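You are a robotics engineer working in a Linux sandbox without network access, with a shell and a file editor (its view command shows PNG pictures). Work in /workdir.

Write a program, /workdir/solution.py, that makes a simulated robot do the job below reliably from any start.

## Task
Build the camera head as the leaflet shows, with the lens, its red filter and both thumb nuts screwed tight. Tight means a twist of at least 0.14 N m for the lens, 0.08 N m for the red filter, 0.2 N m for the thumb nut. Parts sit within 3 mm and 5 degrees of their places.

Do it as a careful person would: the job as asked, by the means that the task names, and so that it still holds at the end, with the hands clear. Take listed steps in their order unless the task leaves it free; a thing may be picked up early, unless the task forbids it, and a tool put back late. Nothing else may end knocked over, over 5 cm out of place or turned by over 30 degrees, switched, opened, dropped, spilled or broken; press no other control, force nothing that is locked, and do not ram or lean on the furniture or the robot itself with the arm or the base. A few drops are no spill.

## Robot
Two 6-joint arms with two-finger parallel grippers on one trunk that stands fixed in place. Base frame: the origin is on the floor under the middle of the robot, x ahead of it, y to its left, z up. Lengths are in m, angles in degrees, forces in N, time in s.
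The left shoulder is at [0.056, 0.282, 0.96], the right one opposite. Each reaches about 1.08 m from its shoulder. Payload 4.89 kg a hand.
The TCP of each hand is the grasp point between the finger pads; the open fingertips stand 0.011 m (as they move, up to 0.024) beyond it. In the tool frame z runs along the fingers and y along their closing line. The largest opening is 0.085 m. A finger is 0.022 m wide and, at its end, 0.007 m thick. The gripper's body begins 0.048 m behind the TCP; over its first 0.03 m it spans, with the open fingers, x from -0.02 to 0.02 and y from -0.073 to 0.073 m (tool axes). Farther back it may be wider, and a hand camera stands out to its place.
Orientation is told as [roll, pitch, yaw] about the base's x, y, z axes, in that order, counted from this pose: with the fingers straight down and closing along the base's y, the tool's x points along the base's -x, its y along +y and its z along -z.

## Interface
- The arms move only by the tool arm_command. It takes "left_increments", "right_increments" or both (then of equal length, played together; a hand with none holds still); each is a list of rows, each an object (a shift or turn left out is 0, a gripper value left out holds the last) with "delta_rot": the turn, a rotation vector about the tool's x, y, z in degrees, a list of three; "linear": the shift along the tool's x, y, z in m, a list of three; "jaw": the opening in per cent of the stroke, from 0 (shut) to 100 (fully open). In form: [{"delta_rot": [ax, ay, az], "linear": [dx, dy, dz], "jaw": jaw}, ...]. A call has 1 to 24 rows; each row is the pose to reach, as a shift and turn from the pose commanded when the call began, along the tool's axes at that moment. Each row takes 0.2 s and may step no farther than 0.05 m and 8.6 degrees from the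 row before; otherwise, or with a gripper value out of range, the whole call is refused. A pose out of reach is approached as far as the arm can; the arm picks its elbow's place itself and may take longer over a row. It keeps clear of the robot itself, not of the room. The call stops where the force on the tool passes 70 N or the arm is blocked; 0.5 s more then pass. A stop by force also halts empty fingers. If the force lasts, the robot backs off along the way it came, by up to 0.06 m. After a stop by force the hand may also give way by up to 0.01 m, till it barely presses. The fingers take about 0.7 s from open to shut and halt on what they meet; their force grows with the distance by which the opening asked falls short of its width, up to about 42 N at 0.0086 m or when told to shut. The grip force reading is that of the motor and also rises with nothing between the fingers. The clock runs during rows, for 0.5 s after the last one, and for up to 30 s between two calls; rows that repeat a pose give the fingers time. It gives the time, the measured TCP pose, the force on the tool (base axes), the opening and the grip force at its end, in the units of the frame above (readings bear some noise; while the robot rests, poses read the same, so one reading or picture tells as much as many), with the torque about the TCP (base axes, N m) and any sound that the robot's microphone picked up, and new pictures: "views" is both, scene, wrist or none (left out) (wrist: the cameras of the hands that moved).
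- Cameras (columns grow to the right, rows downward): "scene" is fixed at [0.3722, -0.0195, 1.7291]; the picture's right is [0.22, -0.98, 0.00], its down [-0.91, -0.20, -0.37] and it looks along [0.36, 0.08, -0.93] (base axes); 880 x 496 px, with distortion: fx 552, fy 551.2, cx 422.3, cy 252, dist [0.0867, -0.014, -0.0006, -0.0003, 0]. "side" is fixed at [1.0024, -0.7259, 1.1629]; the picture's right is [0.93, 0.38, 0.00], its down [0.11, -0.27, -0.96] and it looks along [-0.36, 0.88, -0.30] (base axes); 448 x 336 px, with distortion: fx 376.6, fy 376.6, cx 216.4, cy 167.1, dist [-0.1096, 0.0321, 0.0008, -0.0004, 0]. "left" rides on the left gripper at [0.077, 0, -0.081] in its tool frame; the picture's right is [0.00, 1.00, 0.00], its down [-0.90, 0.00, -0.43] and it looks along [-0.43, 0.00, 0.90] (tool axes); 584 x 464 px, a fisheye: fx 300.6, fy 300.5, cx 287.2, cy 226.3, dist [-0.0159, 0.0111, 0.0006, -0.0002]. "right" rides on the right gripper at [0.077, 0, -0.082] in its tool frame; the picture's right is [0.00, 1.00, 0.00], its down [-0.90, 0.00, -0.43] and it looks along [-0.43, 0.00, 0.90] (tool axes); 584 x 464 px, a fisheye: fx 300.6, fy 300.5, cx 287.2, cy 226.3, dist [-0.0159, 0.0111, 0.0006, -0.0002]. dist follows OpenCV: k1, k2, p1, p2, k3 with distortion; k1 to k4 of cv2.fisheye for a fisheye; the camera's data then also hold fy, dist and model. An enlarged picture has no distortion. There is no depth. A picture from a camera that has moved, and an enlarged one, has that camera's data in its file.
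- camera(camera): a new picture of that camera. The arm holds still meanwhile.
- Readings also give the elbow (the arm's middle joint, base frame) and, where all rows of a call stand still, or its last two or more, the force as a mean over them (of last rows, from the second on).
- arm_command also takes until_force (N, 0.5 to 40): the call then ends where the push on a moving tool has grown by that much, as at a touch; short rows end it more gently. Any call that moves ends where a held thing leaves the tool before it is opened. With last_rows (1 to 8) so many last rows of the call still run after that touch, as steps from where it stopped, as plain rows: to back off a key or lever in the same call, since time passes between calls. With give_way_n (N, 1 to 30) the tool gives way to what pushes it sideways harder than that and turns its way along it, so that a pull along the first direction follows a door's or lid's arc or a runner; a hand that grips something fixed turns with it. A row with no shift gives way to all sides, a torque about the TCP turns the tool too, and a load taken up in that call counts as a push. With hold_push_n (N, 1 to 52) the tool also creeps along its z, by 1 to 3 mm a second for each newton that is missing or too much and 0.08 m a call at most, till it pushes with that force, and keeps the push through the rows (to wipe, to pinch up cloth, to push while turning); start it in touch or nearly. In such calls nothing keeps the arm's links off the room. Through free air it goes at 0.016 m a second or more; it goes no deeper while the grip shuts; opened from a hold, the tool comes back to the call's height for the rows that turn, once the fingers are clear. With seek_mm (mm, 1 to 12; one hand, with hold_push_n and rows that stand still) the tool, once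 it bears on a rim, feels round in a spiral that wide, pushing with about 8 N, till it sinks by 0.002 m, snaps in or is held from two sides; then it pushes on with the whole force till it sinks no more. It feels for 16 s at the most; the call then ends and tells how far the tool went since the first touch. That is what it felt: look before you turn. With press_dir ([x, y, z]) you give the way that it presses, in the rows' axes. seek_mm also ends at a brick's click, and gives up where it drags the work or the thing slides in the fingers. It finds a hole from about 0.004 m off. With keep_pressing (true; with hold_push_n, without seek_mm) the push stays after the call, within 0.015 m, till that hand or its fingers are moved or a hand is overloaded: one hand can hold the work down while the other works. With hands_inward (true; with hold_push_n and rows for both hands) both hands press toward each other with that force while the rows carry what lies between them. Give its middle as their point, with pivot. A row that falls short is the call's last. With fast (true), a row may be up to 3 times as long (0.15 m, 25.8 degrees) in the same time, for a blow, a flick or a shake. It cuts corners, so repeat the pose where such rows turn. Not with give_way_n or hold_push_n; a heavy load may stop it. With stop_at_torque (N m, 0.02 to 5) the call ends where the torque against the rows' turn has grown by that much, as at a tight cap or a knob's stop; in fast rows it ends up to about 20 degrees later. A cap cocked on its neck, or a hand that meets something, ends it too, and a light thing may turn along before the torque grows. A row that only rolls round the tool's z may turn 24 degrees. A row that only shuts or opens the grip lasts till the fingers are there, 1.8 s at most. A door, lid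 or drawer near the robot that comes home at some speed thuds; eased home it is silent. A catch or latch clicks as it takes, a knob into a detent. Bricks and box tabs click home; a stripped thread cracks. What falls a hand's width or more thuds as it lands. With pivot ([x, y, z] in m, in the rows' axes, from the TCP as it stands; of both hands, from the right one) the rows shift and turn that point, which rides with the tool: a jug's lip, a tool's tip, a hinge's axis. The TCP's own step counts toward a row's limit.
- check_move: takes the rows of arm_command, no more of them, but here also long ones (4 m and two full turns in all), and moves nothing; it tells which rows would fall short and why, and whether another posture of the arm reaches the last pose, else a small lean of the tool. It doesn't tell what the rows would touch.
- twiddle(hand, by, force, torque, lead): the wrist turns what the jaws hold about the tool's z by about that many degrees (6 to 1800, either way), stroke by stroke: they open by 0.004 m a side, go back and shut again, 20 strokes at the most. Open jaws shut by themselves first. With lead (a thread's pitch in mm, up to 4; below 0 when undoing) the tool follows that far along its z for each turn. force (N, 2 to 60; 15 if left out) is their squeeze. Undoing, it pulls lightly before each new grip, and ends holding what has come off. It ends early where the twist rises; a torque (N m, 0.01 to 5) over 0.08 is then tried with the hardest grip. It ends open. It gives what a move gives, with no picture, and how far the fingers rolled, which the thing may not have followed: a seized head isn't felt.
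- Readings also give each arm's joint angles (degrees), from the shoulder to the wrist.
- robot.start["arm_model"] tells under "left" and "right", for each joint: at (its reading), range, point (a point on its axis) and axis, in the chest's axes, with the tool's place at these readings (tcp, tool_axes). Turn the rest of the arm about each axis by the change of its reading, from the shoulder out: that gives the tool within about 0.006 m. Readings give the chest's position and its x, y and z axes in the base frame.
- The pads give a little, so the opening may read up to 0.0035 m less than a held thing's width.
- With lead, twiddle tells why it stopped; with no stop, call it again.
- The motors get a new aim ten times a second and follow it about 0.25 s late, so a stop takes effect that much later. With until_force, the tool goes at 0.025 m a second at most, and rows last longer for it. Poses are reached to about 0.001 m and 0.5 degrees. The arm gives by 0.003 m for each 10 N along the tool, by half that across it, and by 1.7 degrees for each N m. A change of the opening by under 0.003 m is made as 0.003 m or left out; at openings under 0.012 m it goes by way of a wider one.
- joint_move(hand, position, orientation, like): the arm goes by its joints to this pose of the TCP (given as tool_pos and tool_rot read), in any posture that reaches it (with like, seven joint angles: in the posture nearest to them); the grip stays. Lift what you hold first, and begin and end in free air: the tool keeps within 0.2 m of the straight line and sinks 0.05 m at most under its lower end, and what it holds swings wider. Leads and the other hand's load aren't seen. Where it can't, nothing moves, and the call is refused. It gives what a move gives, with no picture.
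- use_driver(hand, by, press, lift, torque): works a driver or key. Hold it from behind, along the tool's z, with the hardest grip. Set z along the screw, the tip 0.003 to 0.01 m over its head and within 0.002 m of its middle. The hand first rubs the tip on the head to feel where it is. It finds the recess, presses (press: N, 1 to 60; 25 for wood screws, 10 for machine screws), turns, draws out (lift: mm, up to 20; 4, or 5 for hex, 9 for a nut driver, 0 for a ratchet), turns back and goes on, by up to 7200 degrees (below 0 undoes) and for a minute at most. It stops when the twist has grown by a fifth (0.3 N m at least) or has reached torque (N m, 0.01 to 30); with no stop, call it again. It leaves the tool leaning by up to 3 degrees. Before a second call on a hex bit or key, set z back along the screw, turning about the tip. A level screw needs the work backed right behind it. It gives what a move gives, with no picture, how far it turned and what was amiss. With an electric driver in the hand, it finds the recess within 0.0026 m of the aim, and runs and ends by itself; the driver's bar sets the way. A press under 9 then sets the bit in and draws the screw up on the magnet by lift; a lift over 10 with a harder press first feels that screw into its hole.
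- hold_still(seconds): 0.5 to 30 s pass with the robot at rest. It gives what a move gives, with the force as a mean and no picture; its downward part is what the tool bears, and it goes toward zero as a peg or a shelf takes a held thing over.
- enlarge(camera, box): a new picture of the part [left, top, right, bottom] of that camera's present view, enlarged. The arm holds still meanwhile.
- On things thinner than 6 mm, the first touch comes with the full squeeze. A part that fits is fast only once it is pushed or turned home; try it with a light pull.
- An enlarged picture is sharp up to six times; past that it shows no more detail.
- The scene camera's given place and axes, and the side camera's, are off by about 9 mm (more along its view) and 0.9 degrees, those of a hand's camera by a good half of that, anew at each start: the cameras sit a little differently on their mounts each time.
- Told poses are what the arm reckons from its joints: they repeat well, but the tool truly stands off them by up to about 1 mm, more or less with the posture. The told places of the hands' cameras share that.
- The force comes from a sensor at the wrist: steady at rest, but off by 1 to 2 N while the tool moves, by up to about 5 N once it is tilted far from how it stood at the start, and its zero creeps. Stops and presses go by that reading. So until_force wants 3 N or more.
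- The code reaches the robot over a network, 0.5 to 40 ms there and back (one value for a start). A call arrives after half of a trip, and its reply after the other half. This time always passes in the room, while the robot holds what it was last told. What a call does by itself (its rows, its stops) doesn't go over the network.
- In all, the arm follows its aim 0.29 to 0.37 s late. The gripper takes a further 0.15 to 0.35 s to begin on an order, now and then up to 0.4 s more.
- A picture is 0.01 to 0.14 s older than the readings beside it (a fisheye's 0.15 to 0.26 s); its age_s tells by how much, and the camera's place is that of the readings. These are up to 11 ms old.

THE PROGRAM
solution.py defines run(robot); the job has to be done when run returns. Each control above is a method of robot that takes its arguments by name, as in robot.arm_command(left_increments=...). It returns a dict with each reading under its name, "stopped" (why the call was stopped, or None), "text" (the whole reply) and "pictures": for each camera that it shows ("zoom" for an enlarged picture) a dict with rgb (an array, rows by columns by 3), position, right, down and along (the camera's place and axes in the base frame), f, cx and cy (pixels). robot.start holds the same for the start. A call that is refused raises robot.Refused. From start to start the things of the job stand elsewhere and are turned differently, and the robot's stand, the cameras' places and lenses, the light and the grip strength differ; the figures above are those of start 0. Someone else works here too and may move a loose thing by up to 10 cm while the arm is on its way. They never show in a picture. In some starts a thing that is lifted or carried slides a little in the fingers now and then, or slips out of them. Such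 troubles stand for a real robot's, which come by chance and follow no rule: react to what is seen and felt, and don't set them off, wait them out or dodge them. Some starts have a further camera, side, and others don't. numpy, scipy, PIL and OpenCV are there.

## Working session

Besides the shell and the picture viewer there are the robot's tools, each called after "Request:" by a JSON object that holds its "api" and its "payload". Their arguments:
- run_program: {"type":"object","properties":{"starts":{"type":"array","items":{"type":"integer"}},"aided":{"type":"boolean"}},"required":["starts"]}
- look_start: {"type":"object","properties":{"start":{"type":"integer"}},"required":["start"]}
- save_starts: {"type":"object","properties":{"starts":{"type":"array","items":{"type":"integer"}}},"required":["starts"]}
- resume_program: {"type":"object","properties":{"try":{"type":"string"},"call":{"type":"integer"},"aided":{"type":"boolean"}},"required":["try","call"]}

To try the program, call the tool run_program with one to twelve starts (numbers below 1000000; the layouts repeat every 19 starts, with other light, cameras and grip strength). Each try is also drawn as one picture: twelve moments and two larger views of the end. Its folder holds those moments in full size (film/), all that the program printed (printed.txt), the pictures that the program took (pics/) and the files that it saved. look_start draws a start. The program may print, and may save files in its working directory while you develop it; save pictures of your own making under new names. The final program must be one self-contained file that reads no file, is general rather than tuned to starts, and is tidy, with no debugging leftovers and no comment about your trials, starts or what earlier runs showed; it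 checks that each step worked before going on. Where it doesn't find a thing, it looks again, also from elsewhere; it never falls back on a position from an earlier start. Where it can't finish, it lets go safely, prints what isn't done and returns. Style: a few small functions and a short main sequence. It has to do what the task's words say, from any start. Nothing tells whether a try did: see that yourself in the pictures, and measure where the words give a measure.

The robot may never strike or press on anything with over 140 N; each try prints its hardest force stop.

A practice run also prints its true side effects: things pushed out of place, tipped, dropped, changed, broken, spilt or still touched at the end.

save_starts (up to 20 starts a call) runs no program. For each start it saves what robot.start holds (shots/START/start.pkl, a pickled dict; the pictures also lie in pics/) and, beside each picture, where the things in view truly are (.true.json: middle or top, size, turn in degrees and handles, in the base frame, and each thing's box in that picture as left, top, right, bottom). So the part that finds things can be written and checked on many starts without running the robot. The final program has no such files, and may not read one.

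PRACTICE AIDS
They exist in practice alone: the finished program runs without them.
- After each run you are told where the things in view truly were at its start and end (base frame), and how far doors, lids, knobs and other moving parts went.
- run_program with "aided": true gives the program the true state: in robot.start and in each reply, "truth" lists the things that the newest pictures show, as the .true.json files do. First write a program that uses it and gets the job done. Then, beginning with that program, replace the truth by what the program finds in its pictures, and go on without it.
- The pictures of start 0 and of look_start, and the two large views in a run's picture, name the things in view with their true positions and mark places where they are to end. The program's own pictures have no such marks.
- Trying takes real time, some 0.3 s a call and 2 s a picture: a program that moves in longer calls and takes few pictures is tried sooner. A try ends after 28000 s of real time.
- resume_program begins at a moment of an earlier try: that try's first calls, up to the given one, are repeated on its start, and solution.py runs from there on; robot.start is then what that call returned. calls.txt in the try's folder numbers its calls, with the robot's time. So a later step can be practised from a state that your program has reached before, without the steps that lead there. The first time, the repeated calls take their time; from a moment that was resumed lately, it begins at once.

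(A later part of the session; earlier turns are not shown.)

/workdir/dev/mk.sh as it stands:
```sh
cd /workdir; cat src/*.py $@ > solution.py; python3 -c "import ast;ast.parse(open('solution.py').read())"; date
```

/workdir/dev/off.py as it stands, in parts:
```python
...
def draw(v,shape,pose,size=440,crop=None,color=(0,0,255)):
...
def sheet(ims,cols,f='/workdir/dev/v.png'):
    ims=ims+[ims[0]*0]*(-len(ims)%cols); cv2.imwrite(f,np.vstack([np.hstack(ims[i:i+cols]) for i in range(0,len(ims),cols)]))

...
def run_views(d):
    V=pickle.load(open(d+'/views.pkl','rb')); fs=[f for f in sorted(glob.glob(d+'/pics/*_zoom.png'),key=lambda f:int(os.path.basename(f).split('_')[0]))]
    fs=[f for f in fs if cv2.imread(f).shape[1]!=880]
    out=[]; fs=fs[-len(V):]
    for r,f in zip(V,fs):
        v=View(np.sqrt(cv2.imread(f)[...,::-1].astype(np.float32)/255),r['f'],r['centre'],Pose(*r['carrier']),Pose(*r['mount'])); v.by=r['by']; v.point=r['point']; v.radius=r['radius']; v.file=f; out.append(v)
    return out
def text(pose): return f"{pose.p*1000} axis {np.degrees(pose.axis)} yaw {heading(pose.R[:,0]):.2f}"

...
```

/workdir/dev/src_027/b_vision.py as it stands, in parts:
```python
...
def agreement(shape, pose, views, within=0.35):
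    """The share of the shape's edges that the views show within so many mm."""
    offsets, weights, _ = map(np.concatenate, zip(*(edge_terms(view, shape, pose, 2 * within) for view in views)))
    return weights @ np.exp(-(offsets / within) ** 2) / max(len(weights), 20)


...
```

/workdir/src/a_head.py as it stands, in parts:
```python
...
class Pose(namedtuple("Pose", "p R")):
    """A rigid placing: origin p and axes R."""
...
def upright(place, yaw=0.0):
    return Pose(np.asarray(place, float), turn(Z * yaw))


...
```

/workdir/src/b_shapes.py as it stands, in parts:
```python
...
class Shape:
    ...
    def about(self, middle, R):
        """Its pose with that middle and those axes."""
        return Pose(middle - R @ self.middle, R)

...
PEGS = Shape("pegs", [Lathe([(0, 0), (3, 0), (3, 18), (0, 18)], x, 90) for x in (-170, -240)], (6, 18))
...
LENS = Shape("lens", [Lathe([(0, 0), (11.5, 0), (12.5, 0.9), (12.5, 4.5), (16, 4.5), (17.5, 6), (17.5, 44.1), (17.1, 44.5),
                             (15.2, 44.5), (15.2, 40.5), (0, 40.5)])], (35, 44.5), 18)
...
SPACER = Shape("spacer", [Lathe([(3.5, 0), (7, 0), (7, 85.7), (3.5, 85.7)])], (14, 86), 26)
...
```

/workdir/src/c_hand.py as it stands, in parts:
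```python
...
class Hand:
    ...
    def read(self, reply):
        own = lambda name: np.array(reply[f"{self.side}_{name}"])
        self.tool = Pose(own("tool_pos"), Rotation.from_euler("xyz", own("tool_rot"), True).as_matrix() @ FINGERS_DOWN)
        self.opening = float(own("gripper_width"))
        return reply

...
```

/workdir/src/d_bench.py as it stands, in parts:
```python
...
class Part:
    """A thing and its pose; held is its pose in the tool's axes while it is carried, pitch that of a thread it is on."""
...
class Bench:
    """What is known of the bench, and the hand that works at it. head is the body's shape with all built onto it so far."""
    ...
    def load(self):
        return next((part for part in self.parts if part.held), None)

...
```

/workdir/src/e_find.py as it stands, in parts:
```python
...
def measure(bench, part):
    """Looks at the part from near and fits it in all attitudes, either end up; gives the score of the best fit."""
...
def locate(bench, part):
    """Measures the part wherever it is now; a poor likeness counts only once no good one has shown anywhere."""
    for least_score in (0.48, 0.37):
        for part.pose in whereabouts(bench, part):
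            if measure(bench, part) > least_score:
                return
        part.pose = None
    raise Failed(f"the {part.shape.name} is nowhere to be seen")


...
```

```bash
cat /tmp/bash_jobs.1000/d7b857cc22b2/stdout /tmp/bash_jobs.1000/d7b857cc22b2/stderr
```

```text
027_start85 [54, 55] False -0.10@150 vs -0.10@117 | was False 40.0 dp 0.0  []
027_start85 [108, 109] False -0.10@169 vs -0.10@121 | was False 85.1 dp 0.0  []
027_start85 [136, 137] False -0.10@171 vs -0.10@133 | was False 85.1 dp 0.0  []
027_start85 [80, 81] False -0.10@175 vs -0.10@115 | was False 40.3 dp 0.0  []
039_start9 [36, 37] False 0.00@166 vs 0.00@90 | was False 0.0 dp 0.0  [([0.552, 0.335, 0.764], 108, 140.0)]
027_start85 [204, 205] False 0.00@167 vs 0.00@87 | was False 36.2 dp 0.0  []
027_start85 [94, 95] False 0.01@50 vs -0.05@123 | was False 40.0 dp 82.4  []
027_start85 [140, 141] False 0.05@166 vs 0.03@114 | was False 85.1 dp 22.8  []
027_start85 [66, 67] False 0.06@66 vs 0.04@105 | was False 40.2 dp 65.4  []
027_start85 [98, 99] False 0.06@79 vs 0.02@130 | was False 29.1 dp 48.0  []
027_start85 [150, 151] False 0.07@56 vs 0.02@137 | was False 29.1 dp 14.5  []
027_start85 [96, 97] False 0.07@76 vs 0.02@111 | was False 94.9 dp 28.5  []
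027_start85 [124, 125] False 0.08@120 vs 0.08@59 | was False 94.9 dp 34.6  []
027_start85 [70, 71] False 0.08@156 vs 0.08@98 | was False 94.9 dp 9.1  []
027_start85 [206, 207] False 0.09@102 vs 0.09@71 | was False 94.9 dp 34.2  []
027_start85 [112, 113] False 0.09@116 vs 0.08@62 | was False 85.1 dp 60.0  []
027_start85 [122, 123] False 0.10@100 vs 0.04@157 | was False 94.9 dp 30.1  []
027_start85 [39, 40] False 0.10@95 vs -0.02@39 | was False 107.8 dp 15.0  []
027_start85 [180, 181] False 0.11@100 vs 0.04@26 | was False 94.9 dp 30.8  []
027_start85 [84, 85] False 0.11@101 vs 0.02@52 | was False 40.2 dp 15.0  []
027_start85 [56, 57] False 0.11@127 vs 0.02@89 | was False 40.2 dp 31.9  []
027_start85 [82, 83] False 0.11@51 vs 0.10@130 | was False 35.1 dp 39.8  []
027_start85 [52, 53] False 0.12@58 vs -0.02@120 | was False 40.1 dp 34.0  []
027_start85 [126, 127] False 0.13@73 vs 0.12@106 | was False 114.5 dp 15.1  []
039_start3 [32, 33] True 0.74@34 vs 0.28@144 | was True 33.7 dp 0.0  [([0.739, 0.058, 0.753], 33, -147.0)]
039_start3 [65, 66] False 0.27@162 vs 0.24@103 | was True 4.2 dp 6.5  [([0.739, 0.058, 0.753], 33, -147.0)]
039_start3 [67, 68] True 0.71@34 vs 0.32@154 | was True 33.9 dp 0.0  [([0.739, 0.058, 0.753], 33, -147.0)]
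039_start3 [71, 72] True 0.77@2 vs 0.42@168 | was True 0.0 dp 0.0  [([0.475, -0.071, 0.756], 0, -158.0)]
039_start3 [79, 80] True 0.79@2 vs 0.44@175 | was True 0.0 dp 0.0  [([0.741, -0.115, 0.854], 0, -144.0)]
039_start3 [81, 82] True 0.80@2 vs 0.45@174 | was True 0.0 dp 0.0  [([0.741, -0.115, 0.854], 0, -144.0)]
039_start9 [32, 33] True 0.79@2 vs 0.42@175 | was True 0.0 dp 0.0  [([0.567, 0.084, 0.756], 0, -47.0)]
039_start9 [65, 66] False 0.28@174 vs 0.00@30 | was True 0.0 dp 2.4  [([0.567, 0.084, 0.756], 0, -47.0)]
039_start9 [67, 68] True 0.81@2 vs 0.42@174 | was True 0.0 dp 0.0  [([0.567, 0.084, 0.756], 0, -47.0)]
039_start9 [75, 76] True 0.80@1 vs 0.44@176 | was True 0.0 dp 0.0  [([0.722, 0.051, 0.854], 0, -36.0)]
039_start9 [77, 78] True 0.78@1 vs 0.43@174 | was True 0.0 dp 0.0  [([0.722, 0.051, 0.854], 0, -36.0)]
039_start3 [94, 95] False 0.44@94 vs -0.00@141 | was True 86.4 dp 0.0  [([0.652, 0.036, 0.793], 0, -45.0), ([0.602, 0.085, 0.793],
039_start3 [96, 97] True 0.75@180 vs 0.75@0 | was True 0.0 dp 0.0  [([0.652, 0.036, 0.793], 0, -45.0), ([0.602, 0.085, 0.793],
039_start3 [104, 105] False 0.26@156 vs 0.26@24 | was False 0.0 dp 96.7  [([0.782, -0.158, 0.805], 0, -40.0), ([0.602, 0.085, 0.793]
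039_start3 [114, 115] True 0.74@0 vs 0.73@180 | was True 0.0 dp 0.0  [([0.782, -0.158, 0.805], 0, -40.0), ([0.602, 0.085, 0.793]
039_start3 [116, 117] True 0.75@180 vs 0.75@0 | was True 0.0 dp 0.0  [([0.782, -0.158, 0.805], 0, -40.0), ([0.602, 0.085, 0.793]
039_start3 [118, 119] True 0.75@180 vs 0.75@0 | was True 0.0 dp 0.0  [([0.782, -0.158, 0.805], 0, -40.0), ([0.602, 0.085, 0.793]
039_start3 [120, 121] True 0.76@180 vs 0.76@0 | was True 0.0 dp 0.0  [([0.782, -0.158, 0.805], 0, -40.0), ([0.602, 0.085, 0.793]
039_start3 [122, 123] True 0.77@180 vs 0.77@0 | was True 0.0 dp 0.0  [([0.782, -0.158, 0.805], 0, -40.0), ([0.602, 0.085, 0.793]
039_start3 [124, 125] True 0.76@180 vs 0.76@0 | was True 0.0 dp 0.0  [([0.782, -0.158, 0.805], 0, -40.0), ([0.602, 0.085, 0.793]
039_start3 [126, 127] True 0.74@180 vs 0.74@0 | was True 0.0 dp 0.0  [([0.782, -0.158, 0.805], 0, -40.0), ([0.602, 0.085, 0.793]
039_start3 [128, 129] True 0.76@180 vs 0.76@0 | was True 0.0 dp 0.0  [([0.782, -0.158, 0.805], 0, -40.0), ([0.602, 0.085, 0.793]
039_start9 [90, 91] False 0.43@91 vs 0.09@154 | was True 89.3 dp 0.0  [([0.641, 0.207, 0.793], 0, -47.0), ([0.594, 0.258, 0.793],
039_start9 [92, 93] True 0.79@180 vs 0.79@0 | was True 0.0 dp 0.0  [([0.641, 0.207, 0.793], 0, -47.0), ([0.594, 0.258, 0.793],
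039_start9 [100, 101] False 0.43@93 vs 0.10@154 | was True 87.2 dp 0.0  [([0.763, 0.006, 0.805], 0, -15.0), ([0.594, 0.258, 0.793],
039_start9 [102, 103] True 0.71@0 vs 0.44@177 | was True 0.0 dp 0.0  [([0.763, 0.006, 0.805], 0, -15.0), ([0.594, 0.258, 0.793],
039_start9 [106, 107] True 0.73@180 vs 0.73@0 | was True 0.0 dp 0.0  [([0.678, -0.128, 0.793], 0, -30.0), ([0.594, 0.258, 0.793]
039_start9 [119, 120] True 0.75@180 vs 0.75@0 | was True 0.0 dp 0.0  [([0.763, 0.006, 0.805], 0, 3.0), ([0.594, 0.258, 0.793], 0
039_start9 [131, 132] True 0.76@180 vs 0.76@0 | was True 0.0 dp 0.0  [([0.763, 0.006, 0.805], 0, 3.0), ([0.514, 0.102, 0.793], 0
```

```bash
cd /workdir && grep -v start85 /tmp/l.txt | sort -k5 | cut -c1-140 | head -16; grep "start85" /tmp/l.txt | sort -k5 | tail -3 | cut -c1-140; cat > dev/t29.py <<'E'
exec(open('/workdir/dev/off.py').read())
d='/workdir/runs/039_start3'; V=run_views(d); ST=pickle.load(open(d+'/states.pkl','rb')); st=ST[max(ST)]
class R: start=pickle.load(open(d+'/start.pkl','rb'))
b=Bench(R); b.board,b.body,b.leaflet=(Pose(*st[k]) for k in ('board','body','leaflet'))
views=V[114:116]; b.views=lambda *a:views
for twin in (0,1):
    part=Part(SPACER,SPACER.about(views[0].point,np.eye(3))); b.parts=[part]+[Part(SPACER,b.board@upright(PEGS.solids[1].origin))]*twin
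    print(twin,measure(b,part),text(part.pose))
E
python3 dev/t29.py
```

```text
039_start9 [36, 37] False 0.00@166 vs 0.00@90 | was False 0.0 dp 0.0  [([0.552, 0.335, 0.764], 108, 140.0)]
021_start60 [204, 205] False 0.16@35 vs 0.14@75 | was False 0.3 dp 74.9  []
031_start94 [42, 43] False 0.17@28 vs 0.14@72 | was False 90.0 dp 83.4  []
021_start60 [111, 112] False 0.18@152 vs 0.17@33 | was False 0.2 dp 33.6  []
021_start60 [75, 76] False 0.18@152 vs 0.17@75 | was False 0.4 dp 34.5  []
021_start60 [57, 58] False 0.18@154 vs 0.13@27 | was False 0.6 dp 33.9  []
021_start60 [48, 49] False 0.18@76 vs 0.17@32 | was False 0.3 dp 26.6  []
027_start72 [39, 40] False 0.18@84 vs 0.07@162 | was False 89.9 dp 11.1  []
021_start60 [177, 178] False 0.19@139 vs 0.18@38 | was False 0.2 dp 31.9  []
021_start60 [66, 67] False 0.19@142 vs 0.19@49 | was False 0.2 dp 19.2  []
021_start60 [93, 94] False 0.19@152 vs 0.19@75 | was False 0.4 dp 29.4  []
021_start60 [129, 130] False 0.19@154 vs 0.18@103 | was False 0.3 dp 27.0  []
021_start60 [102, 103] False 0.21@125 vs 0.21@47 | was False 0.2 dp 29.1  []
021_start60 [69, 70] False 0.21@14 vs 0.15@141 | was False 27.1 dp 29.8  []
021_start60 [123, 124] False 0.21@15 vs 0.14@163 | was False 27.1 dp 31.1  []
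021_start60 [132, 133] False 0.21@15 vs 0.19@82 | was False 27.1 dp 29.3  []
027_start85 [138, 139] False 0.27@59 vs 0.16@118 | was False 37.6 dp 24.0  []
027_start85 [34, 35] True 0.67@108 vs 0.37@72 | was True 107.9 dp 0.0  []
027_start85 [36, 37] True 0.70@108 vs 0.38@73 | was True 107.8 dp 0.0  []
0 0.7372038905936888 [602.4   85.56 748.82] axis [-0.   0.  57.3] yaw 0.00
1 0.06304485041739305 [633.53 115.01 692.55] axis [-25.34 -23.9   45.49] yaw -55.92
```

```bash
cd /workdir && grep " True 0" /tmp/l.txt | sort -k5 | cut -c1-140 | head -12;  grep " False 0" /tmp/l.txt | sort -k5 | cut -c1-140 | tail -6
```

```text
031_start90 [34, 35] True 0.48@89 vs 0.21@138 | was True 89.2 dp 0.0  []
035_start97 [34, 35] True 0.55@89 vs 0.16@162 | was True 89.4 dp 0.0  []
027_start59 [34, 35] True 0.60@90 vs 0.18@12 | was True 89.8 dp 0.0  []
031_start90 [39, 40] True 0.62@90 vs 0.19@21 | was True 89.9 dp 0.0  []
023_start66 [36, 37] True 0.63@108 vs 0.36@74 | was True 107.8 dp 0.0  []
023_start66 [39, 40] True 0.64@108 vs 0.36@74 | was True 107.8 dp 0.0  []
020_start0 [26, 27] True 0.64@91 vs 0.16@159 | was True 94.1 dp 5.5  [([0.651, -0.047, 0.768], 90, -87.0)]
021_start60 [62, 63] True 0.64@91 vs 0.20@175 | was True 90.5 dp 0.0  []
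021_start58 [26, 27] True 0.65@90 vs 0.12@33 | was True 90.5 dp 0.0  []
023_start71 [34, 35] True 0.65@90 vs 0.15@157 | was True 90.2 dp 0.0  []
034_start2 [34, 35] True 0.65@90 vs 0.16@153 | was True 90.0 dp 0.0  [([0.655, 0.073, 0.768], 90, 157.0)]
023_start66 [42, 43] True 0.66@108 vs 0.36@73 | was True 107.8 dp 0.0  []
021_start60 [186, 187] False 0.29@69 vs 0.21@140 | was False 0.2 dp 29.1  []
021_start60 [30, 31] False 0.29@70 vs 0.19@110 | was False 0.4 dp 27.6  []
021_start60 [141, 142] False 0.29@71 vs 0.20@109 | was False 68.5 dp 1.9  []
021_start60 [150, 151] False 0.30@69 vs 0.18@153 | was False 0.3 dp 29.7  []
021_start60 [138, 139] False 0.31@69 vs 0.19@151 | was True 68.5 dp 0.0  []
031_start94 [45, 46] False 0.37@2 vs 0.29@167 | was False 160.9 dp 33.0  []
```

```bash
cd /workdir && cat > dev/t30.py <<'E'
exec(open('/workdir/dev/off.py').read())
ims=[]
for d,idx in (('031_start90',(34,35)),('035_start97',(34,35)),('031_start94',(45,46)),('027_start72',(39,40))):
    d='/workdir/runs/'+d; V=run_views(d); ST=pickle.load(open(d+'/states.pkl','rb')); st=ST[min(ST)]
    class R: start=pickle.load(open(d+'/start.pkl','rb'))
    b=Bench(R); b.board,b.body,b.leaflet=(Pose(*st[k]) for k in ('board','body','leaflet'))
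    views=[V[i] for i in idx]; b.views=lambda *a:views
    part=Part(LENS,LENS.about(views[0].point,np.eye(3))); b.parts=[part]
    print(measure(b,part),text(part.pose),part.middle,views[0].point,[agreement(LENS,part.pose,[v]) for v in views])
    ims+=[cv2.convertScaleAbs(draw(v,LENS,part.pose,330),alpha=1.4) for v in views]
sheet(ims,4)
E
python3 dev/t30.py
```

```text
0.48135632884223667 [546.4  184.87 766.85] axis [ 55.98 -12.17   0.78] yaw -102.27 [0.57 0.18 0.77] [0.57 0.18 0.77] [np.float64(0.3992167816176565), np.float64(0.5963589978297084)]
0.548921364096382 [634.32  81.91 766.49] axis [ 52.96 -21.86   0.64] yaw -112.43 [0.65 0.07 0.77] [0.66 0.07 0.77] [np.float64(0.4790205630673109), np.float64(0.6302988798269213)]
0.3686920625092676 [475.89 128.4  717.62] axis [-0.   0.  57.3] yaw 0.11 [0.48 0.13 0.74] [0.48 0.12 0.77] [np.float64(0.4624705084779237), np.float64(0.43733741473805765)]
0.18049049572331172 [ 498.32 -160.58  760.6 ] axis [38.82 41.76  5.65] yaw 137.04 [ 0.51 -0.14  0.76] [ 0.52 -0.15  0.77] [np.float64(0.21488812583570857), np.float64(0.24456061582655267)]
```

View /workdir/dev/v.png

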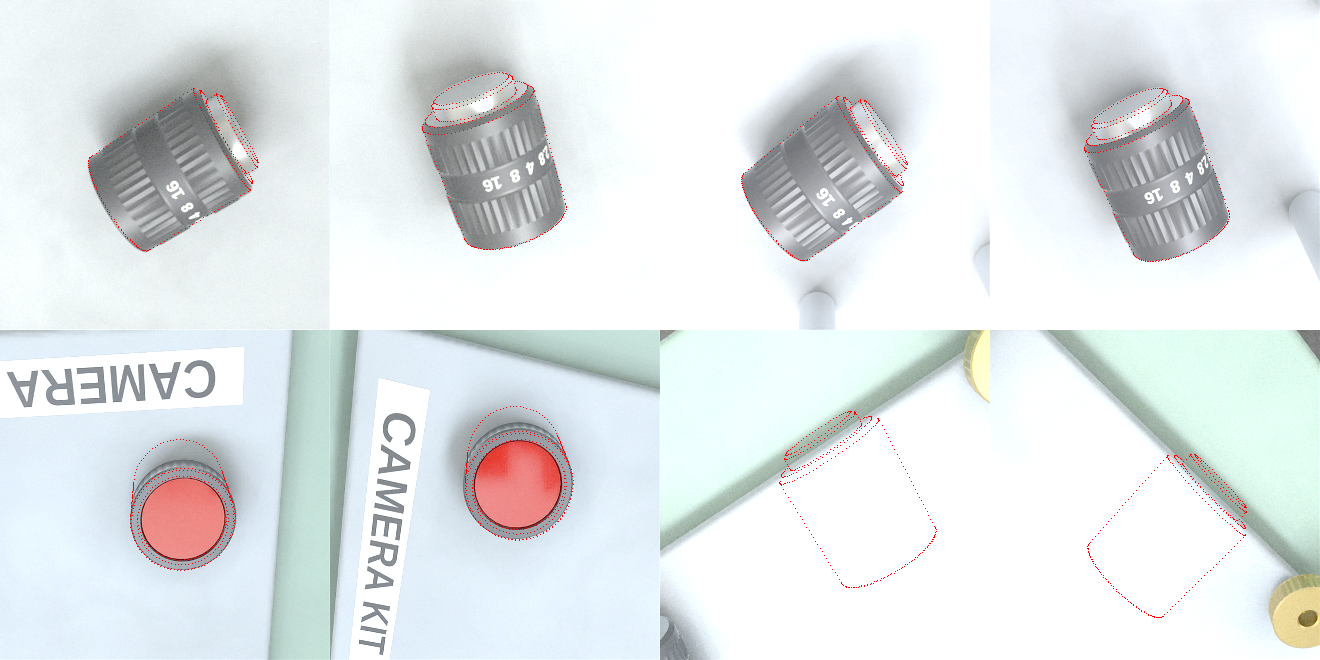

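```bash
cd /workdir && sed -i 's/for least_score in (0.48, 0.37)/for least_score in (0.47, 0.39)/' src/e_find.py && sed -i 's/r > .48/r > .47/' dev/hook.py && timeout 560 python3 dev/t10.py 2>&1 | tail -22 | cut -c1-200; bash dev/mk.sh dev/hook.py
```

```text
0 153s cpu 4 0/47 | 0/-85 | lens(89) [lean49 t40 r-45 g14 a0]>(5,-10)r4 r-19 c6.5 | filt(0) r30 c8.4 | spac(0) r77 c8.4 | spac(0) r74 c8.4 | ligh(0) [lean29 t29 r6 g7 a6]>(-19,-7)r-4 r70 c24.7 | nut(0
1 163s cpu 4 0/94 | 0/-35 | lens(89) [lean29 t59 r-115 g14 a0]>(11,-8)r12 r-10 c22.1 | filt(0) r-30 c8.4 | spac(0) r74 c8.4 | spac(0) r84 c8.4 | ligh(11) [lean11 t0 r-66 g7 a0] r-60 c24.7 | nut(0) r54
2 183s cpu 18 0/36 | 0/-96 | lens(89) [lean0 t90 r51 g14 a0]>(-25,-4)r31 [lean40 t50 r20 g14 a0]>(-6,-9)r0 r-29 c6.5 | filt(0) r-79 c8.4 | spac(0) r76 c8.4 | spac(0) r73 c8.4 | ligh(0) r60 c24.7 | nut
3 183s cpu 6 0/34 | 0/-97 | lens(89) [lean29 t59 r-138 g14 a0]>(-16,-9)r-3 r-21 c7.7 | filt(32) [lean13 t20 r-15 g14 a0]>(-18,-1)r-5 r-41 c8.4 | spac(0) r74 c8.4 | spac(0) r72 c8.4 | ligh(0) r58 c24.7
4 158s cpu 4 0/45 | 0/-86 | lens(89) [lean39 t49 r-24 g14 a0]>(-2,-10)r5 r-30 c7.7 | filt(0) r29 c8.4 | spac(0) r75 c8.4 | spac(0) r73 c8.4 | ligh(10) [lean12 t20 r14 g7 a0]>(-18,-11)r5 r69 c24.7 | nu
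5 162s cpu 10 0/48 | 0/-83 | lens(89) [lean14 t80 r-8 g14 a0]>(-3,-12)r29 [lean50 t39 r16 g14 a0]>(-12,-10)r-4 r-7 c7.7 | filt(0) r-27 c8.4 | spac(0) r68 c8.4 | spac(0) r76 c8.4 | ligh(0) r72 c24.7 | 
6 164s cpu 4 0/48 | 0/-75 | lens(89) [lean49 t40 r-61 g14 a0]>(13,-8)r92 r-73 c26.2 | filt(25) [lean25 t0 r-52 g14 a0] r36 c8.4 | spac(0) r58 c8.4 | spac(0) r64 c8.4 | ligh(0) r76 c24.7 | nut(0) [lean
7 138s cpu 4 0/44 | 0/-86 | lens(89) [lean49 t40 r4 g14 a0]>(-6,-10)r6 r-30 c7.7 | filt(0) r-30 c8.4 | spac(0) r74 c8.4 | spac(0) r73 c8.4 | ligh(0) r69 c24.7 | nut(0) r24 c5.4 | nut(0) r-26 c5.4
8 162s cpu 12 0/40 | 0/-90 | lens(89) [lean14 t100 r24 g14 a0]>(-15,-10)r47 [lean50 t39 r22 g14 a0]>(7,-10)r-6 r-5 c11.2 | filt(0) r54 c8.4 | spac(0) r70 c8.4 | spac(0) r79 c8.4 | ligh(0) r64 c24.7 | 
9 176s cpu 13 0/48 | 0/-82 | lens(107) [lean2 t110 r88 g14 a0]>(0,-12)r37 [lean50 t40 r17 g14 a0]>(7,-11)r0 r-17 c6.5 | filt(0) r82 c8.4 | spac(0) r68 c8.4 | spac(0) r77 c8.4 | ligh(0) [lean10 t10 r7 
10 144s cpu 3 0/57 | 0/-73 | lens(89) [lean49 t40 r13 g14 a0]>(0,-10)r-2 r-7 c6.5 | filt(0) r-77 c8.4 | spac(0) r77 c8.4 | spac(0) r76 c8.4 | ligh(0) r82 c24.7 | nut(0) r-62 c5.4 | nut(0) r-73 c6.6
11 152s cpu 4 0/41 | 0/-89 | lens(89) [lean22 t70 r-25 g14 a0]>(-20,-11)r109 r35 c26.2 | filt(0) r-24 c8.4 | spac(0) r71 c8.4 | spac(0) r70 c8.4 | ligh(0) r65 c24.7 | nut(0) r1 c5.4 | nut(0) r70 c10.2
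12 142s cpu 4 0/42 | 0/-89 | lens(89) [lean39 t50 r52 g14 a0]>(-10,-11)r4 r-33 c7.7 | filt(0) r-73 c8.4 | spac(0) r72 c8.4 | spac(0) r80 c8.4 | ligh(0) r66 c24.7 | nut(0) r52 c8.4 | nut(0) r-39 c5.4
13 160s cpu 4 0/51 | 0/-79 | lens(89) [lean49 t40 r-31 g14 a0]>(-14,-7)r-6 r-4 c7.7 | filt(0) r55 c8.4 | spac(0) r71 c8.4 | spac(0) r80 c8.4 | ligh(0) r75 c24.7 | nut(0) [lean10 t10 r-52 g14 a0]>(-8,-
14 175s cpu 5 0/50 | 0/-82 | lens(89) [lean39 t50 r41 g14 a0]>(-4,-8)r-4 r-15 c6.5 | filt(0) r44 c8.4 | spac(0) r70 c8.4 | spac(0) [lean10 t10 r0 g14 a0]>(-12,-10)r1 r77 c8.4 | ligh(13) [lean36 t50 r1
15 146s cpu 3 0/41 | 0/-89 | lens(89) [lean49 t39 r43 g14 a0]>(3,-10)r0 r-23 c6.5 | filt(0) r86 c8.4 | spac(0) r71 c8.4 | spac(0) r70 c8.4 | ligh(0) r66 c24.7 | nut(0) r31 c5.4 | nut(0) r20 c5.4
16 158s cpu 4 0/37 | 0/-94 | lens(89) [lean49 t40 r11 g14 a0]>(-4,-10)r0 r-28 c6.5 | filt(0) r71 c8.4 | spac(0) r77 c8.4 | spac(0) r75 c8.4 | ligh(0) [lean10 t10 r3 g7 a0]>(-18,-10)r-2 r61 c24.7 | nut
17 151s cpu 4 0/48 | 0/-82 | lens(89) [lean22 t70 r-145 g14 a0]>(-2,-10)r78 r42 c26.2 | filt(0) r-77 c8.4 | spac(0) r68 c8.4 | spac(0) r77 c8.4 | ligh(0) r72 c24.7 | nut(0) r-31 c5.4 | nut(0) r77 c10.
18 141s cpu 4 0/43 | 0/-88 | lens(89) [lean49 t39 r28 g14 a0]>(-16,-4)r32 r-72 c26.2 | filt(0) r-42 c8.4 | spac(0) r73 c8.4 | spac(0) r81 c8.4 | ligh(0) r67 c24.7 | nut(0) r-46 c5.4 | nut(0) r-18 c5.4
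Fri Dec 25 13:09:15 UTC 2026
```

Request:
{"api": "run_program", "payload": {"starts": [105,106,107,108,109,110,111,112,113,114,115,116]}}

```text
start 105: the program ran to its end; ended at 1450 s after 462 calls; force stops 0; side effects: none; picture: runs/040_start105/film.png
truly, at the start (base frame, m): camera body middle [0.653, 0.068, 0.806], turned -53.0 degrees; ring light middle [0.849, -0.143, 0.759], turned 19.0 degrees; spacer middle [0.587, 0.231, 0.793], turned -53.0 degrees; spacer middle [0.544, 0.286, 0.793], turned -53.0 degrees; lens middle [0.658, -0.125, 0.768], turned 168.0 degrees; red filter middle [0.456, 0.08, 0.756], turned -29.0 degrees; thumb nut middle [0.811, 0.038, 0.757], turned 155.0 degrees; thumb nut middle [0.742, -0.238, 0.757], turned -69.0 degrees; leaflet middle [0.916, 0.245, 0.873], turned -47.0 degrees; camera kit board middle [0.618, 0.041, 0.754], turned -53.0 degrees
truly, at the end (base frame, m): camera body middle [0.653, 0.066, 0.806], turned -53.0 degrees; ring light middle [0.653, 0.066, 0.845], turned -53.0 degrees; spacer middle [0.689, 0.018, 0.805], turned -56.0 degrees; spacer middle [0.616, 0.114, 0.805], turned -66.0 degrees; lens middle [0.653, 0.066, 0.826], turned -138.0 degrees; red filter middle [0.653, 0.066, 0.851], turned -30.0 degrees; thumb nut middle [0.616, 0.113, 0.861], turned 140.0 degrees; thumb nut middle [0.689, 0.018, 0.861], turned -52.0 degrees
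done lens 404.6
done red filter 596.1
done spacer 665.9
done spacer 735.6
done ring light 813.3
done thumb nut 1113.4
done thumb nut 1435.0
The camera head is built.

start 106: the program ran to its end; ended at 1616 s after 562 calls; force stops 0; side effects: none; picture: runs/040_start106/film.png
truly, at the start (base frame, m): camera body middle [0.654, -0.027, 0.806], turned -43.0 degrees; ring light middle [0.791, -0.32, 0.759], turned -102.0 degrees; spacer middle [0.561, 0.123, 0.793], turned -43.0 degrees; spacer middle [0.51, 0.171, 0.793], turned -43.0 degrees; lens middle [0.699, 0.085, 0.768], turned 52.0 degrees; red filter middle [0.577, 0.076, 0.756], turned -129.0 degrees; thumb nut middle [0.505, -0.099, 0.757], turned 50.0 degrees; thumb nut middle [0.593, -0.24, 0.757], turned 98.0 degrees; camera kit board middle [0.623, -0.059, 0.754], turned -43.0 degrees
truly, at the end (base frame, m): camera body middle [0.652, -0.028, 0.806], turned -44.0 degrees; ring light middle [0.652, -0.028, 0.845], turned 136.0 degrees; spacer middle [0.695, -0.07, 0.805], turned -3.0 degrees; spacer middle [0.609, 0.014, 0.805], turned -36.0 degrees; lens middle [0.652, -0.028, 0.826], turned -70.0 degrees; red filter middle [0.652, -0.028, 0.851], turned -142.0 degrees; thumb nut middle [0.695, -0.07, 0.861], turned 42.0 degrees; thumb nut middle [0.609, 0.014, 0.861], turned 125.0 degrees
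done lens 403.0
done red filter 583.8
install: it slipped out of the fingers
done spacer 727.3
done spacer 784.5
done ring light 870.0
install: the thumb nut has slid in the fingers
install: the thumb nut has slid in the fingers
done thumb nut 1298.5
done thumb nut 1602.5
The camera head is built.

start 107: the program ran to its end; ended at 1506 s after 479 calls; force stops 0; side effects: none; picture: runs/040_start107/film.png
truly, at the start (base frame, m): camera body middle [0.71, -0.02, 0.806], turned -45.0 degrees; ring light middle [0.817, -0.326, 0.759], turned -131.0 degrees; spacer middle [0.62, 0.132, 0.793], turned -45.0 degrees; spacer middle [0.57, 0.181, 0.793], turned -45.0 degrees; lens middle [0.522, -0.005, 0.768], turned -16.0 degrees; red filter middle [0.596, -0.154, 0.756], turned -38.0 degrees; thumb nut middle [0.76, -0.168, 0.757], turned 90.0 degrees; thumb nut middle [0.724, -0.21, 0.757], turned -9.0 degrees; leaflet middle [0.851, 0.242, 0.873], turned -43.0 degrees; camera kit board middle [0.679, -0.052, 0.754], turned -45.0 degrees
truly, at the end (base frame, m): camera body middle [0.708, -0.021, 0.806], turned -45.0 degrees; ring light middle [0.707, -0.021, 0.845], turned 135.0 degrees; spacer middle [0.75, -0.063, 0.805], turned -30.0 degrees; spacer middle [0.665, 0.021, 0.805], turned -38.0 degrees; lens middle [0.708, -0.021, 0.826], turned 42.0 degrees; red filter middle [0.708, -0.021, 0.851], turned -2.0 degrees; thumb nut middle [0.75, -0.063, 0.861], turned 102.0 degrees; thumb nut middle [0.665, 0.022, 0.861], turned 7.0 degrees
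done lens 402.3
done red filter 592.1
done spacer 665.7
done spacer 743.6
done ring light 823.8
install: it slipped out of the fingers
done thumb nut 1171.2
done thumb nut 1490.6
The camera head is built.

start 108: the program ran to its end; ended at 1477 s after 469 calls; force stops 0; side effects: none; picture: runs/040_start108/film.png
truly, at the start (base frame, m): camera body middle [0.642, 0.051, 0.806], turned -47.0 degrees; ring light middle [0.636, -0.147, 0.759], turned 23.0 degrees; spacer middle [0.56, 0.207, 0.793], turned -47.0 degrees; spacer middle [0.512, 0.258, 0.793], turned -47.0 degrees; lens middle [0.385, 0.036, 0.768], turned -81.0 degrees; red filter middle [0.501, -0.032, 0.756], turned 99.0 degrees; thumb nut middle [0.7, 0.098, 0.757], turned 115.0 degrees; thumb nut middle [0.549, -0.068, 0.757], turned 102.0 degrees; leaflet middle [0.811, 0.298, 0.873], turned -39.0 degrees; camera kit board middle [0.609, 0.021, 0.754], turned -47.0 degrees
truly, at the end (base frame, m): camera body middle [0.642, 0.051, 0.806], turned -47.0 degrees; ring light middle [0.642, 0.052, 0.845], turned -47.0 degrees; spacer middle [0.683, 0.007, 0.805], turned -44.0 degrees; spacer middle [0.6, 0.094, 0.805], turned -55.0 degrees; lens middle [0.642, 0.051, 0.826], turned -126.0 degrees; red filter middle [0.642, 0.051, 0.851], turned 114.0 degrees; thumb nut middle [0.6, 0.094, 0.861], turned 151.0 degrees; thumb nut middle [0.683, 0.007, 0.861], turned 107.0 degrees
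done lens 403.2
done red filter 591.4
done spacer 650.6
done spacer 725.4
done ring light 788.7
done thumb nut 1093.2
done thumb nut 1462.8
The camera head is built.

start 109: the program ran to its end; ended at 1702 s after 554 calls; force stops 0; side effects: none; picture: runs/040_start109/film.png
truly, at the start (base frame, m): camera body middle [0.772, 0.061, 0.806], turned -49.0 degrees; ring light middle [0.992, -0.007, 0.758], turned -151.0 degrees; spacer middle [0.694, 0.218, 0.793], turned -49.0 degrees; spacer middle [0.647, 0.271, 0.793], turned -49.0 degrees; lens middle [0.567, 0.18, 0.768], turned 161.0 degrees; red filter middle [0.529, 0.038, 0.756], turned 95.0 degrees; thumb nut middle [0.776, -0.121, 0.757], turned -179.0 degrees; thumb nut middle [0.692, -0.092, 0.757], turned 146.0 degrees; camera kit board middle [0.738, 0.031, 0.754], turned -49.0 degrees; leaflet middle [0.927, 0.353, 0.873], turned -51.0 degrees
truly, at the end (base frame, m): camera body middle [0.771, 0.061, 0.806], turned -48.0 degrees; ring light middle [0.771, 0.061, 0.845], turned -49.0 degrees; spacer middle [0.81, 0.016, 0.805], turned -47.0 degrees; spacer middle [0.731, 0.106, 0.805], turned -47.0 degrees; lens middle [0.771, 0.061, 0.826], turned -11.0 degrees; red filter middle [0.771, 0.061, 0.851], turned 109.0 degrees; thumb nut middle [0.731, 0.106, 0.861], turned -171.0 degrees; thumb nut middle [0.811, 0.016, 0.861], turned 149.0 degrees
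done lens 439.8
done red filter 708.9
done spacer 783.2
done spacer 919.3
done ring light 1074.1
done thumb nut 1373.2
done thumb nut 1684.7
The camera head is built.

start 110: the program ran to its end; ended at 1556 s after 498 calls; force stops 0; side effects: none; picture: runs/040_start110/film.png
truly, at the start (base frame, m): camera body middle [0.645, -0.008, 0.806], turned -42.0 degrees; ring light middle [0.887, -0.1, 0.759], turned 148.0 degrees; spacer middle [0.55, 0.139, 0.793], turned -42.0 degrees; spacer middle [0.498, 0.186, 0.793], turned -42.0 degrees; lens middle [0.519, -0.153, 0.768], turned 119.0 degrees; red filter middle [0.576, 0.092, 0.756], turned -6.0 degrees; thumb nut middle [0.464, -0.114, 0.757], turned 78.0 degrees; thumb nut middle [0.775, -0.322, 0.757], turned -146.0 degrees; camera kit board middle [0.615, -0.042, 0.754], turned -42.0 degrees
truly, at the end (base frame, m): camera body middle [0.644, -0.01, 0.806], turned -43.0 degrees; ring light middle [0.645, -0.01, 0.845], turned 137.0 degrees; spacer middle [0.688, -0.052, 0.805], turned -35.0 degrees; spacer middle [0.6, 0.031, 0.805], turned -35.0 degrees; lens middle [0.644, -0.01, 0.826], turned -170.0 degrees; red filter middle [0.644, -0.01, 0.851], turned -18.0 degrees; thumb nut middle [0.688, -0.051, 0.861], turned 100.0 degrees; thumb nut middle [0.6, 0.031, 0.861], turned -122.0 degrees
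install: the lens has been moved
done lens 467.9
done red filter 638.5
done spacer 704.3
done spacer 765.9
done ring light 847.9
install: the thumb nut has slid in the fingers
done thumb nut 1212.9
done thumb nut 1542.0
The camera head is built.

start 111: the program ran to its end; ended at 1476 s after 480 calls; force stops 0; side effects: none; picture: runs/040_start111/film.png
truly, at the start (base frame, m): camera body middle [0.741, -0.048, 0.806], turned -43.0 degrees; ring light middle [0.988, -0.199, 0.759], turned 2.0 degrees; spacer middle [0.647, 0.101, 0.793], turned -43.0 degrees; spacer middle [0.595, 0.148, 0.793], turned -43.0 degrees; lens middle [0.625, -0.202, 0.768], turned 164.0 degrees; red filter middle [0.605, 0.204, 0.756], turned 143.0 degrees; thumb nut middle [0.715, -0.267, 0.757], turned -115.0 degrees; thumb nut middle [0.888, -0.117, 0.757], turned -86.0 degrees; camera kit board middle [0.711, -0.081, 0.754], turned -43.0 degrees; leaflet middle [0.93, 0.19, 0.873], turned -45.0 degrees
truly, at the end (base frame, m): camera body middle [0.74, -0.047, 0.806], turned -45.0 degrees; ring light middle [0.741, -0.048, 0.845], turned -45.0 degrees; spacer middle [0.783, -0.09, 0.805], turned -27.0 degrees; spacer middle [0.698, -0.005, 0.805], turned -37.0 degrees; lens middle [0.74, -0.047, 0.826], turned -139.0 degrees; red filter middle [0.74, -0.047, 0.851], turned 147.0 degrees; thumb nut middle [0.698, -0.005, 0.861], turned -89.0 degrees; thumb nut middle [0.783, -0.09, 0.861], turned -76.0 degrees
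done lens 401.6
done red filter 575.5
done spacer 643.6
done spacer 724.3
done ring light 862.1
done thumb nut 1146.8
done thumb nut 1461.4
The camera head is built.

start 112: the program ran to its end; ended at 1467 s after 460 calls; force stops 0; side effects: none; picture: runs/040_start112/film.png
truly, at the start (base frame, m): camera body middle [0.673, 0.011, 0.806], turned -48.0 degrees; ring light middle [0.85, -0.075, 0.759], turned -30.0 degrees; spacer middle [0.593, 0.167, 0.793], turned -48.0 degrees; spacer middle [0.546, 0.219, 0.793], turned -48.0 degrees; lens middle [0.543, 0.061, 0.768], turned 167.0 degrees; red filter middle [0.5, 0.265, 0.756], turned -165.0 degrees; thumb nut middle [0.64, -0.212, 0.757], turned 173.0 degrees; thumb nut middle [0.795, -0.253, 0.757], turned -88.0 degrees; leaflet middle [0.906, 0.185, 0.873], turned -43.0 degrees; camera kit board middle [0.64, -0.02, 0.754], turned -48.0 degrees
truly, at the end (base frame, m): camera body middle [0.672, 0.01, 0.806], turned -48.0 degrees; ring light middle [0.672, 0.009, 0.845], turned -48.0 degrees; spacer middle [0.713, -0.035, 0.805], turned -45.0 degrees; spacer middle [0.632, 0.054, 0.805], turned -45.0 degrees; lens middle [0.672, 0.01, 0.826], turned -72.0 degrees; red filter middle [0.672, 0.01, 0.851], turned 162.0 degrees; thumb nut middle [0.632, 0.054, 0.861], turned -174.0 degrees; thumb nut middle [0.712, -0.035, 0.861], turned -64.0 degrees
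done lens 425.0
done red filter 606.2
done spacer 680.9
done spacer 749.5
done ring light 823.7
done thumb nut 1157.3
done thumb nut 1452.2
The camera head is built.

start 113: the program ran to its end; ended at 1184 s after 448 calls; force stops 0; side effects: none; picture: runs/040_start113/film.png
truly, at the start (base frame, m): camera body middle [0.778, 0.052, 0.806], turned -43.0 degrees; ring light middle [0.909, -0.156, 0.759], turned -23.0 degrees; spacer middle [0.683, 0.2, 0.793], turned -43.0 degrees; spacer middle [0.632, 0.248, 0.793], turned -43.0 degrees; lens middle [0.571, 0.02, 0.768], turned 1.0 degrees; red filter middle [0.475, 0.129, 0.756], turned 18.0 degrees; thumb nut middle [0.744, -0.172, 0.757], turned 167.0 degrees; thumb nut middle [0.628, -0.013, 0.757], turned -160.0 degrees; camera kit board middle [0.747, 0.019, 0.754], turned -43.0 degrees
truly, at the end (base frame, m): camera body middle [0.777, 0.051, 0.806], turned -44.0 degrees; ring light middle [0.909, -0.156, 0.759], turned -23.0 degrees; spacer middle [0.82, 0.009, 0.805], turned -36.0 degrees; spacer middle [0.613, 0.181, 0.757], turned -43.0 degrees; lens middle [0.777, 0.051, 0.826], turned 8.0 degrees; red filter middle [0.777, 0.051, 0.851], turned 27.0 degrees; thumb nut middle [0.744, -0.172, 0.757], turned 167.0 degrees; thumb nut middle [0.628, -0.013, 0.757], turned -160.0 degrees
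done lens 404.4
done red filter 583.9
done spacer 650.6
install: it slipped out of the fingers
install: the spacer has been moved
install: the spacer has been moved
install: the spacer has been moved
install: the spacer has been moved
install: the spacer has been moved
install: the spacer has been moved
install: the spacer has been moved
Not fitted: spacer, ring light, thumb nut, thumb nut

start 114: the program ran to its end; ended at 1529 s after 512 calls; force stops 0; side effects: none; picture: runs/040_start114/film.png
truly, at the start (base frame, m): camera body middle [0.742, 0.094, 0.806], turned -43.0 degrees; ring light middle [0.946, 0.047, 0.759], turned 4.0 degrees; spacer middle [0.648, 0.243, 0.793], turned -43.0 degrees; spacer middle [0.597, 0.29, 0.793], turned -43.0 degrees; lens middle [0.651, -0.047, 0.768], turned -87.0 degrees; red filter middle [0.495, 0.082, 0.756], turned -88.0 degrees; thumb nut middle [0.602, 0.016, 0.757], turned 64.0 degrees; thumb nut middle [0.858, -0.059, 0.757], turned -167.0 degrees; camera kit board middle [0.712, 0.061, 0.754], turned -43.0 degrees; leaflet middle [0.974, 0.324, 0.873], turned -42.0 degrees
truly, at the end (base frame, m): camera body middle [0.741, 0.092, 0.806], turned -49.0 degrees; ring light middle [0.741, 0.092, 0.845], turned -49.0 degrees; spacer middle [0.779, 0.046, 0.805], turned -42.0 degrees; spacer middle [0.701, 0.137, 0.805], turned -41.0 degrees; lens middle [0.741, 0.092, 0.826], turned -139.0 degrees; red filter middle [0.741, 0.092, 0.851], turned -102.0 degrees; thumb nut middle [0.701, 0.137, 0.861], turned 63.0 degrees; thumb nut middle [0.78, 0.047, 0.861], turned -168.0 degrees
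done lens 392.9
install: the red filter has slid in the fingers
done red filter 639.8
done spacer 708.4
done spacer 779.3
done ring light 918.1
done thumb nut 1211.0
done thumb nut 1514.3
The camera head is built.

start 115: the program ran to its end; ended at 2244 s after 987 calls; force stops 0; side effects: head nut1 on the floor; picture: runs/040_start115/film.png
truly, at the start (base frame, m): camera body middle [0.481, -0.034, 0.806], turned -91.0 degrees; ring light middle [0.609, -0.024, 0.757], turned -91.0 degrees; spacer middle [0.529, 0.136, 0.793], turned -91.0 degrees; spacer middle [0.53, 0.206, 0.793], turned -91.0 degrees; lens middle [0.431, 0.153, 0.768], turned 147.0 degrees; red filter middle [0.363, 0.18, 0.756], turned -5.0 degrees; thumb nut middle [0.518, -0.151, 0.757], turned -143.0 degrees; thumb nut middle [0.363, -0.351, 0.752], turned 161.0 degrees; leaflet middle [0.793, -0.018, 0.873], turned -96.0 degrees; camera kit board middle [0.436, -0.033, 0.754], turned -91.0 degrees
truly, at the end (base frame, m): camera body middle [0.48, -0.036, 0.806], turned -91.0 degrees; ring light middle [0.48, -0.036, 0.845], turned -91.0 degrees; spacer middle [0.478, -0.096, 0.805], turned -132.0 degrees; spacer middle [0.48, 0.024, 0.805], turned -132.0 degrees; lens middle [0.48, -0.036, 0.826], turned -107.0 degrees; red filter middle [0.48, -0.036, 0.851], turned -54.0 degrees; thumb nut middle [0.479, -0.096, 0.861], turned -176.0 degrees; thumb nut middle [0.498, -1.026, 0.007], turned 140.0 degrees
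install: it slipped out of the fingers
done lens 462.1
done red filter 653.0
done spacer 720.4
done spacer 790.9
done ring light 877.2
done thumb nut 1195.0
install: it slipped out of the fingers
install: the thumb nut is nowhere to be seen
install: the thumb nut is nowhere to be seen
install: the thumb nut is nowhere to be seen
install: the thumb nut is nowhere to be seen
install: the thumb nut is nowhere to be seen
install: the thumb nut is nowhere to be seen
install: the thumb nut is nowhere to be seen
Not fitted: thumb nut

start 116: the program ran to its end; ended at 1694 s after 570 calls; force stops 0; side effects: none; picture: runs/040_start116/film.png
truly, at the start (base frame, m): camera body middle [0.801, -0.051, 0.806], turned -43.0 degrees; ring light middle [0.775, -0.235, 0.759], turned 139.0 degrees; spacer middle [0.708, 0.098, 0.793], turned -43.0 degrees; spacer middle [0.657, 0.146, 0.793], turned -43.0 degrees; lens middle [0.655, 0.073, 0.768], turned 157.0 degrees; red filter middle [0.583, -0.06, 0.756], turned 149.0 degrees; thumb nut middle [0.883, 0.0, 0.757], turned -168.0 degrees; thumb nut middle [1.043, -0.186, 0.757], turned 94.0 degrees; leaflet middle [0.987, 0.183, 0.873], turned -58.0 degrees; camera kit board middle [0.77, -0.084, 0.754], turned -43.0 degrees
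truly, at the end (base frame, m): camera body middle [0.8, -0.052, 0.806], turned -44.0 degrees; ring light middle [0.8, -0.052, 0.845], turned 136.0 degrees; spacer middle [0.843, -0.094, 0.805], turned -27.0 degrees; spacer middle [0.756, -0.01, 0.805], turned -28.0 degrees; lens middle [0.8, -0.052, 0.826], turned -151.0 degrees; red filter middle [0.8, -0.052, 0.851], turned 175.0 degrees; thumb nut middle [0.843, -0.093, 0.861], turned -41.0 degrees; thumb nut middle [0.757, -0.01, 0.861], turned 117.0 degrees
install: it slipped out of the fingers
done lens 504.8
done red filter 675.7
done spacer 749.1
done spacer 824.8
install: it slipped out of the fingers
done ring light 985.2
done thumb nut 1321.8
done thumb nut 1679.7
The camera head is built.
```

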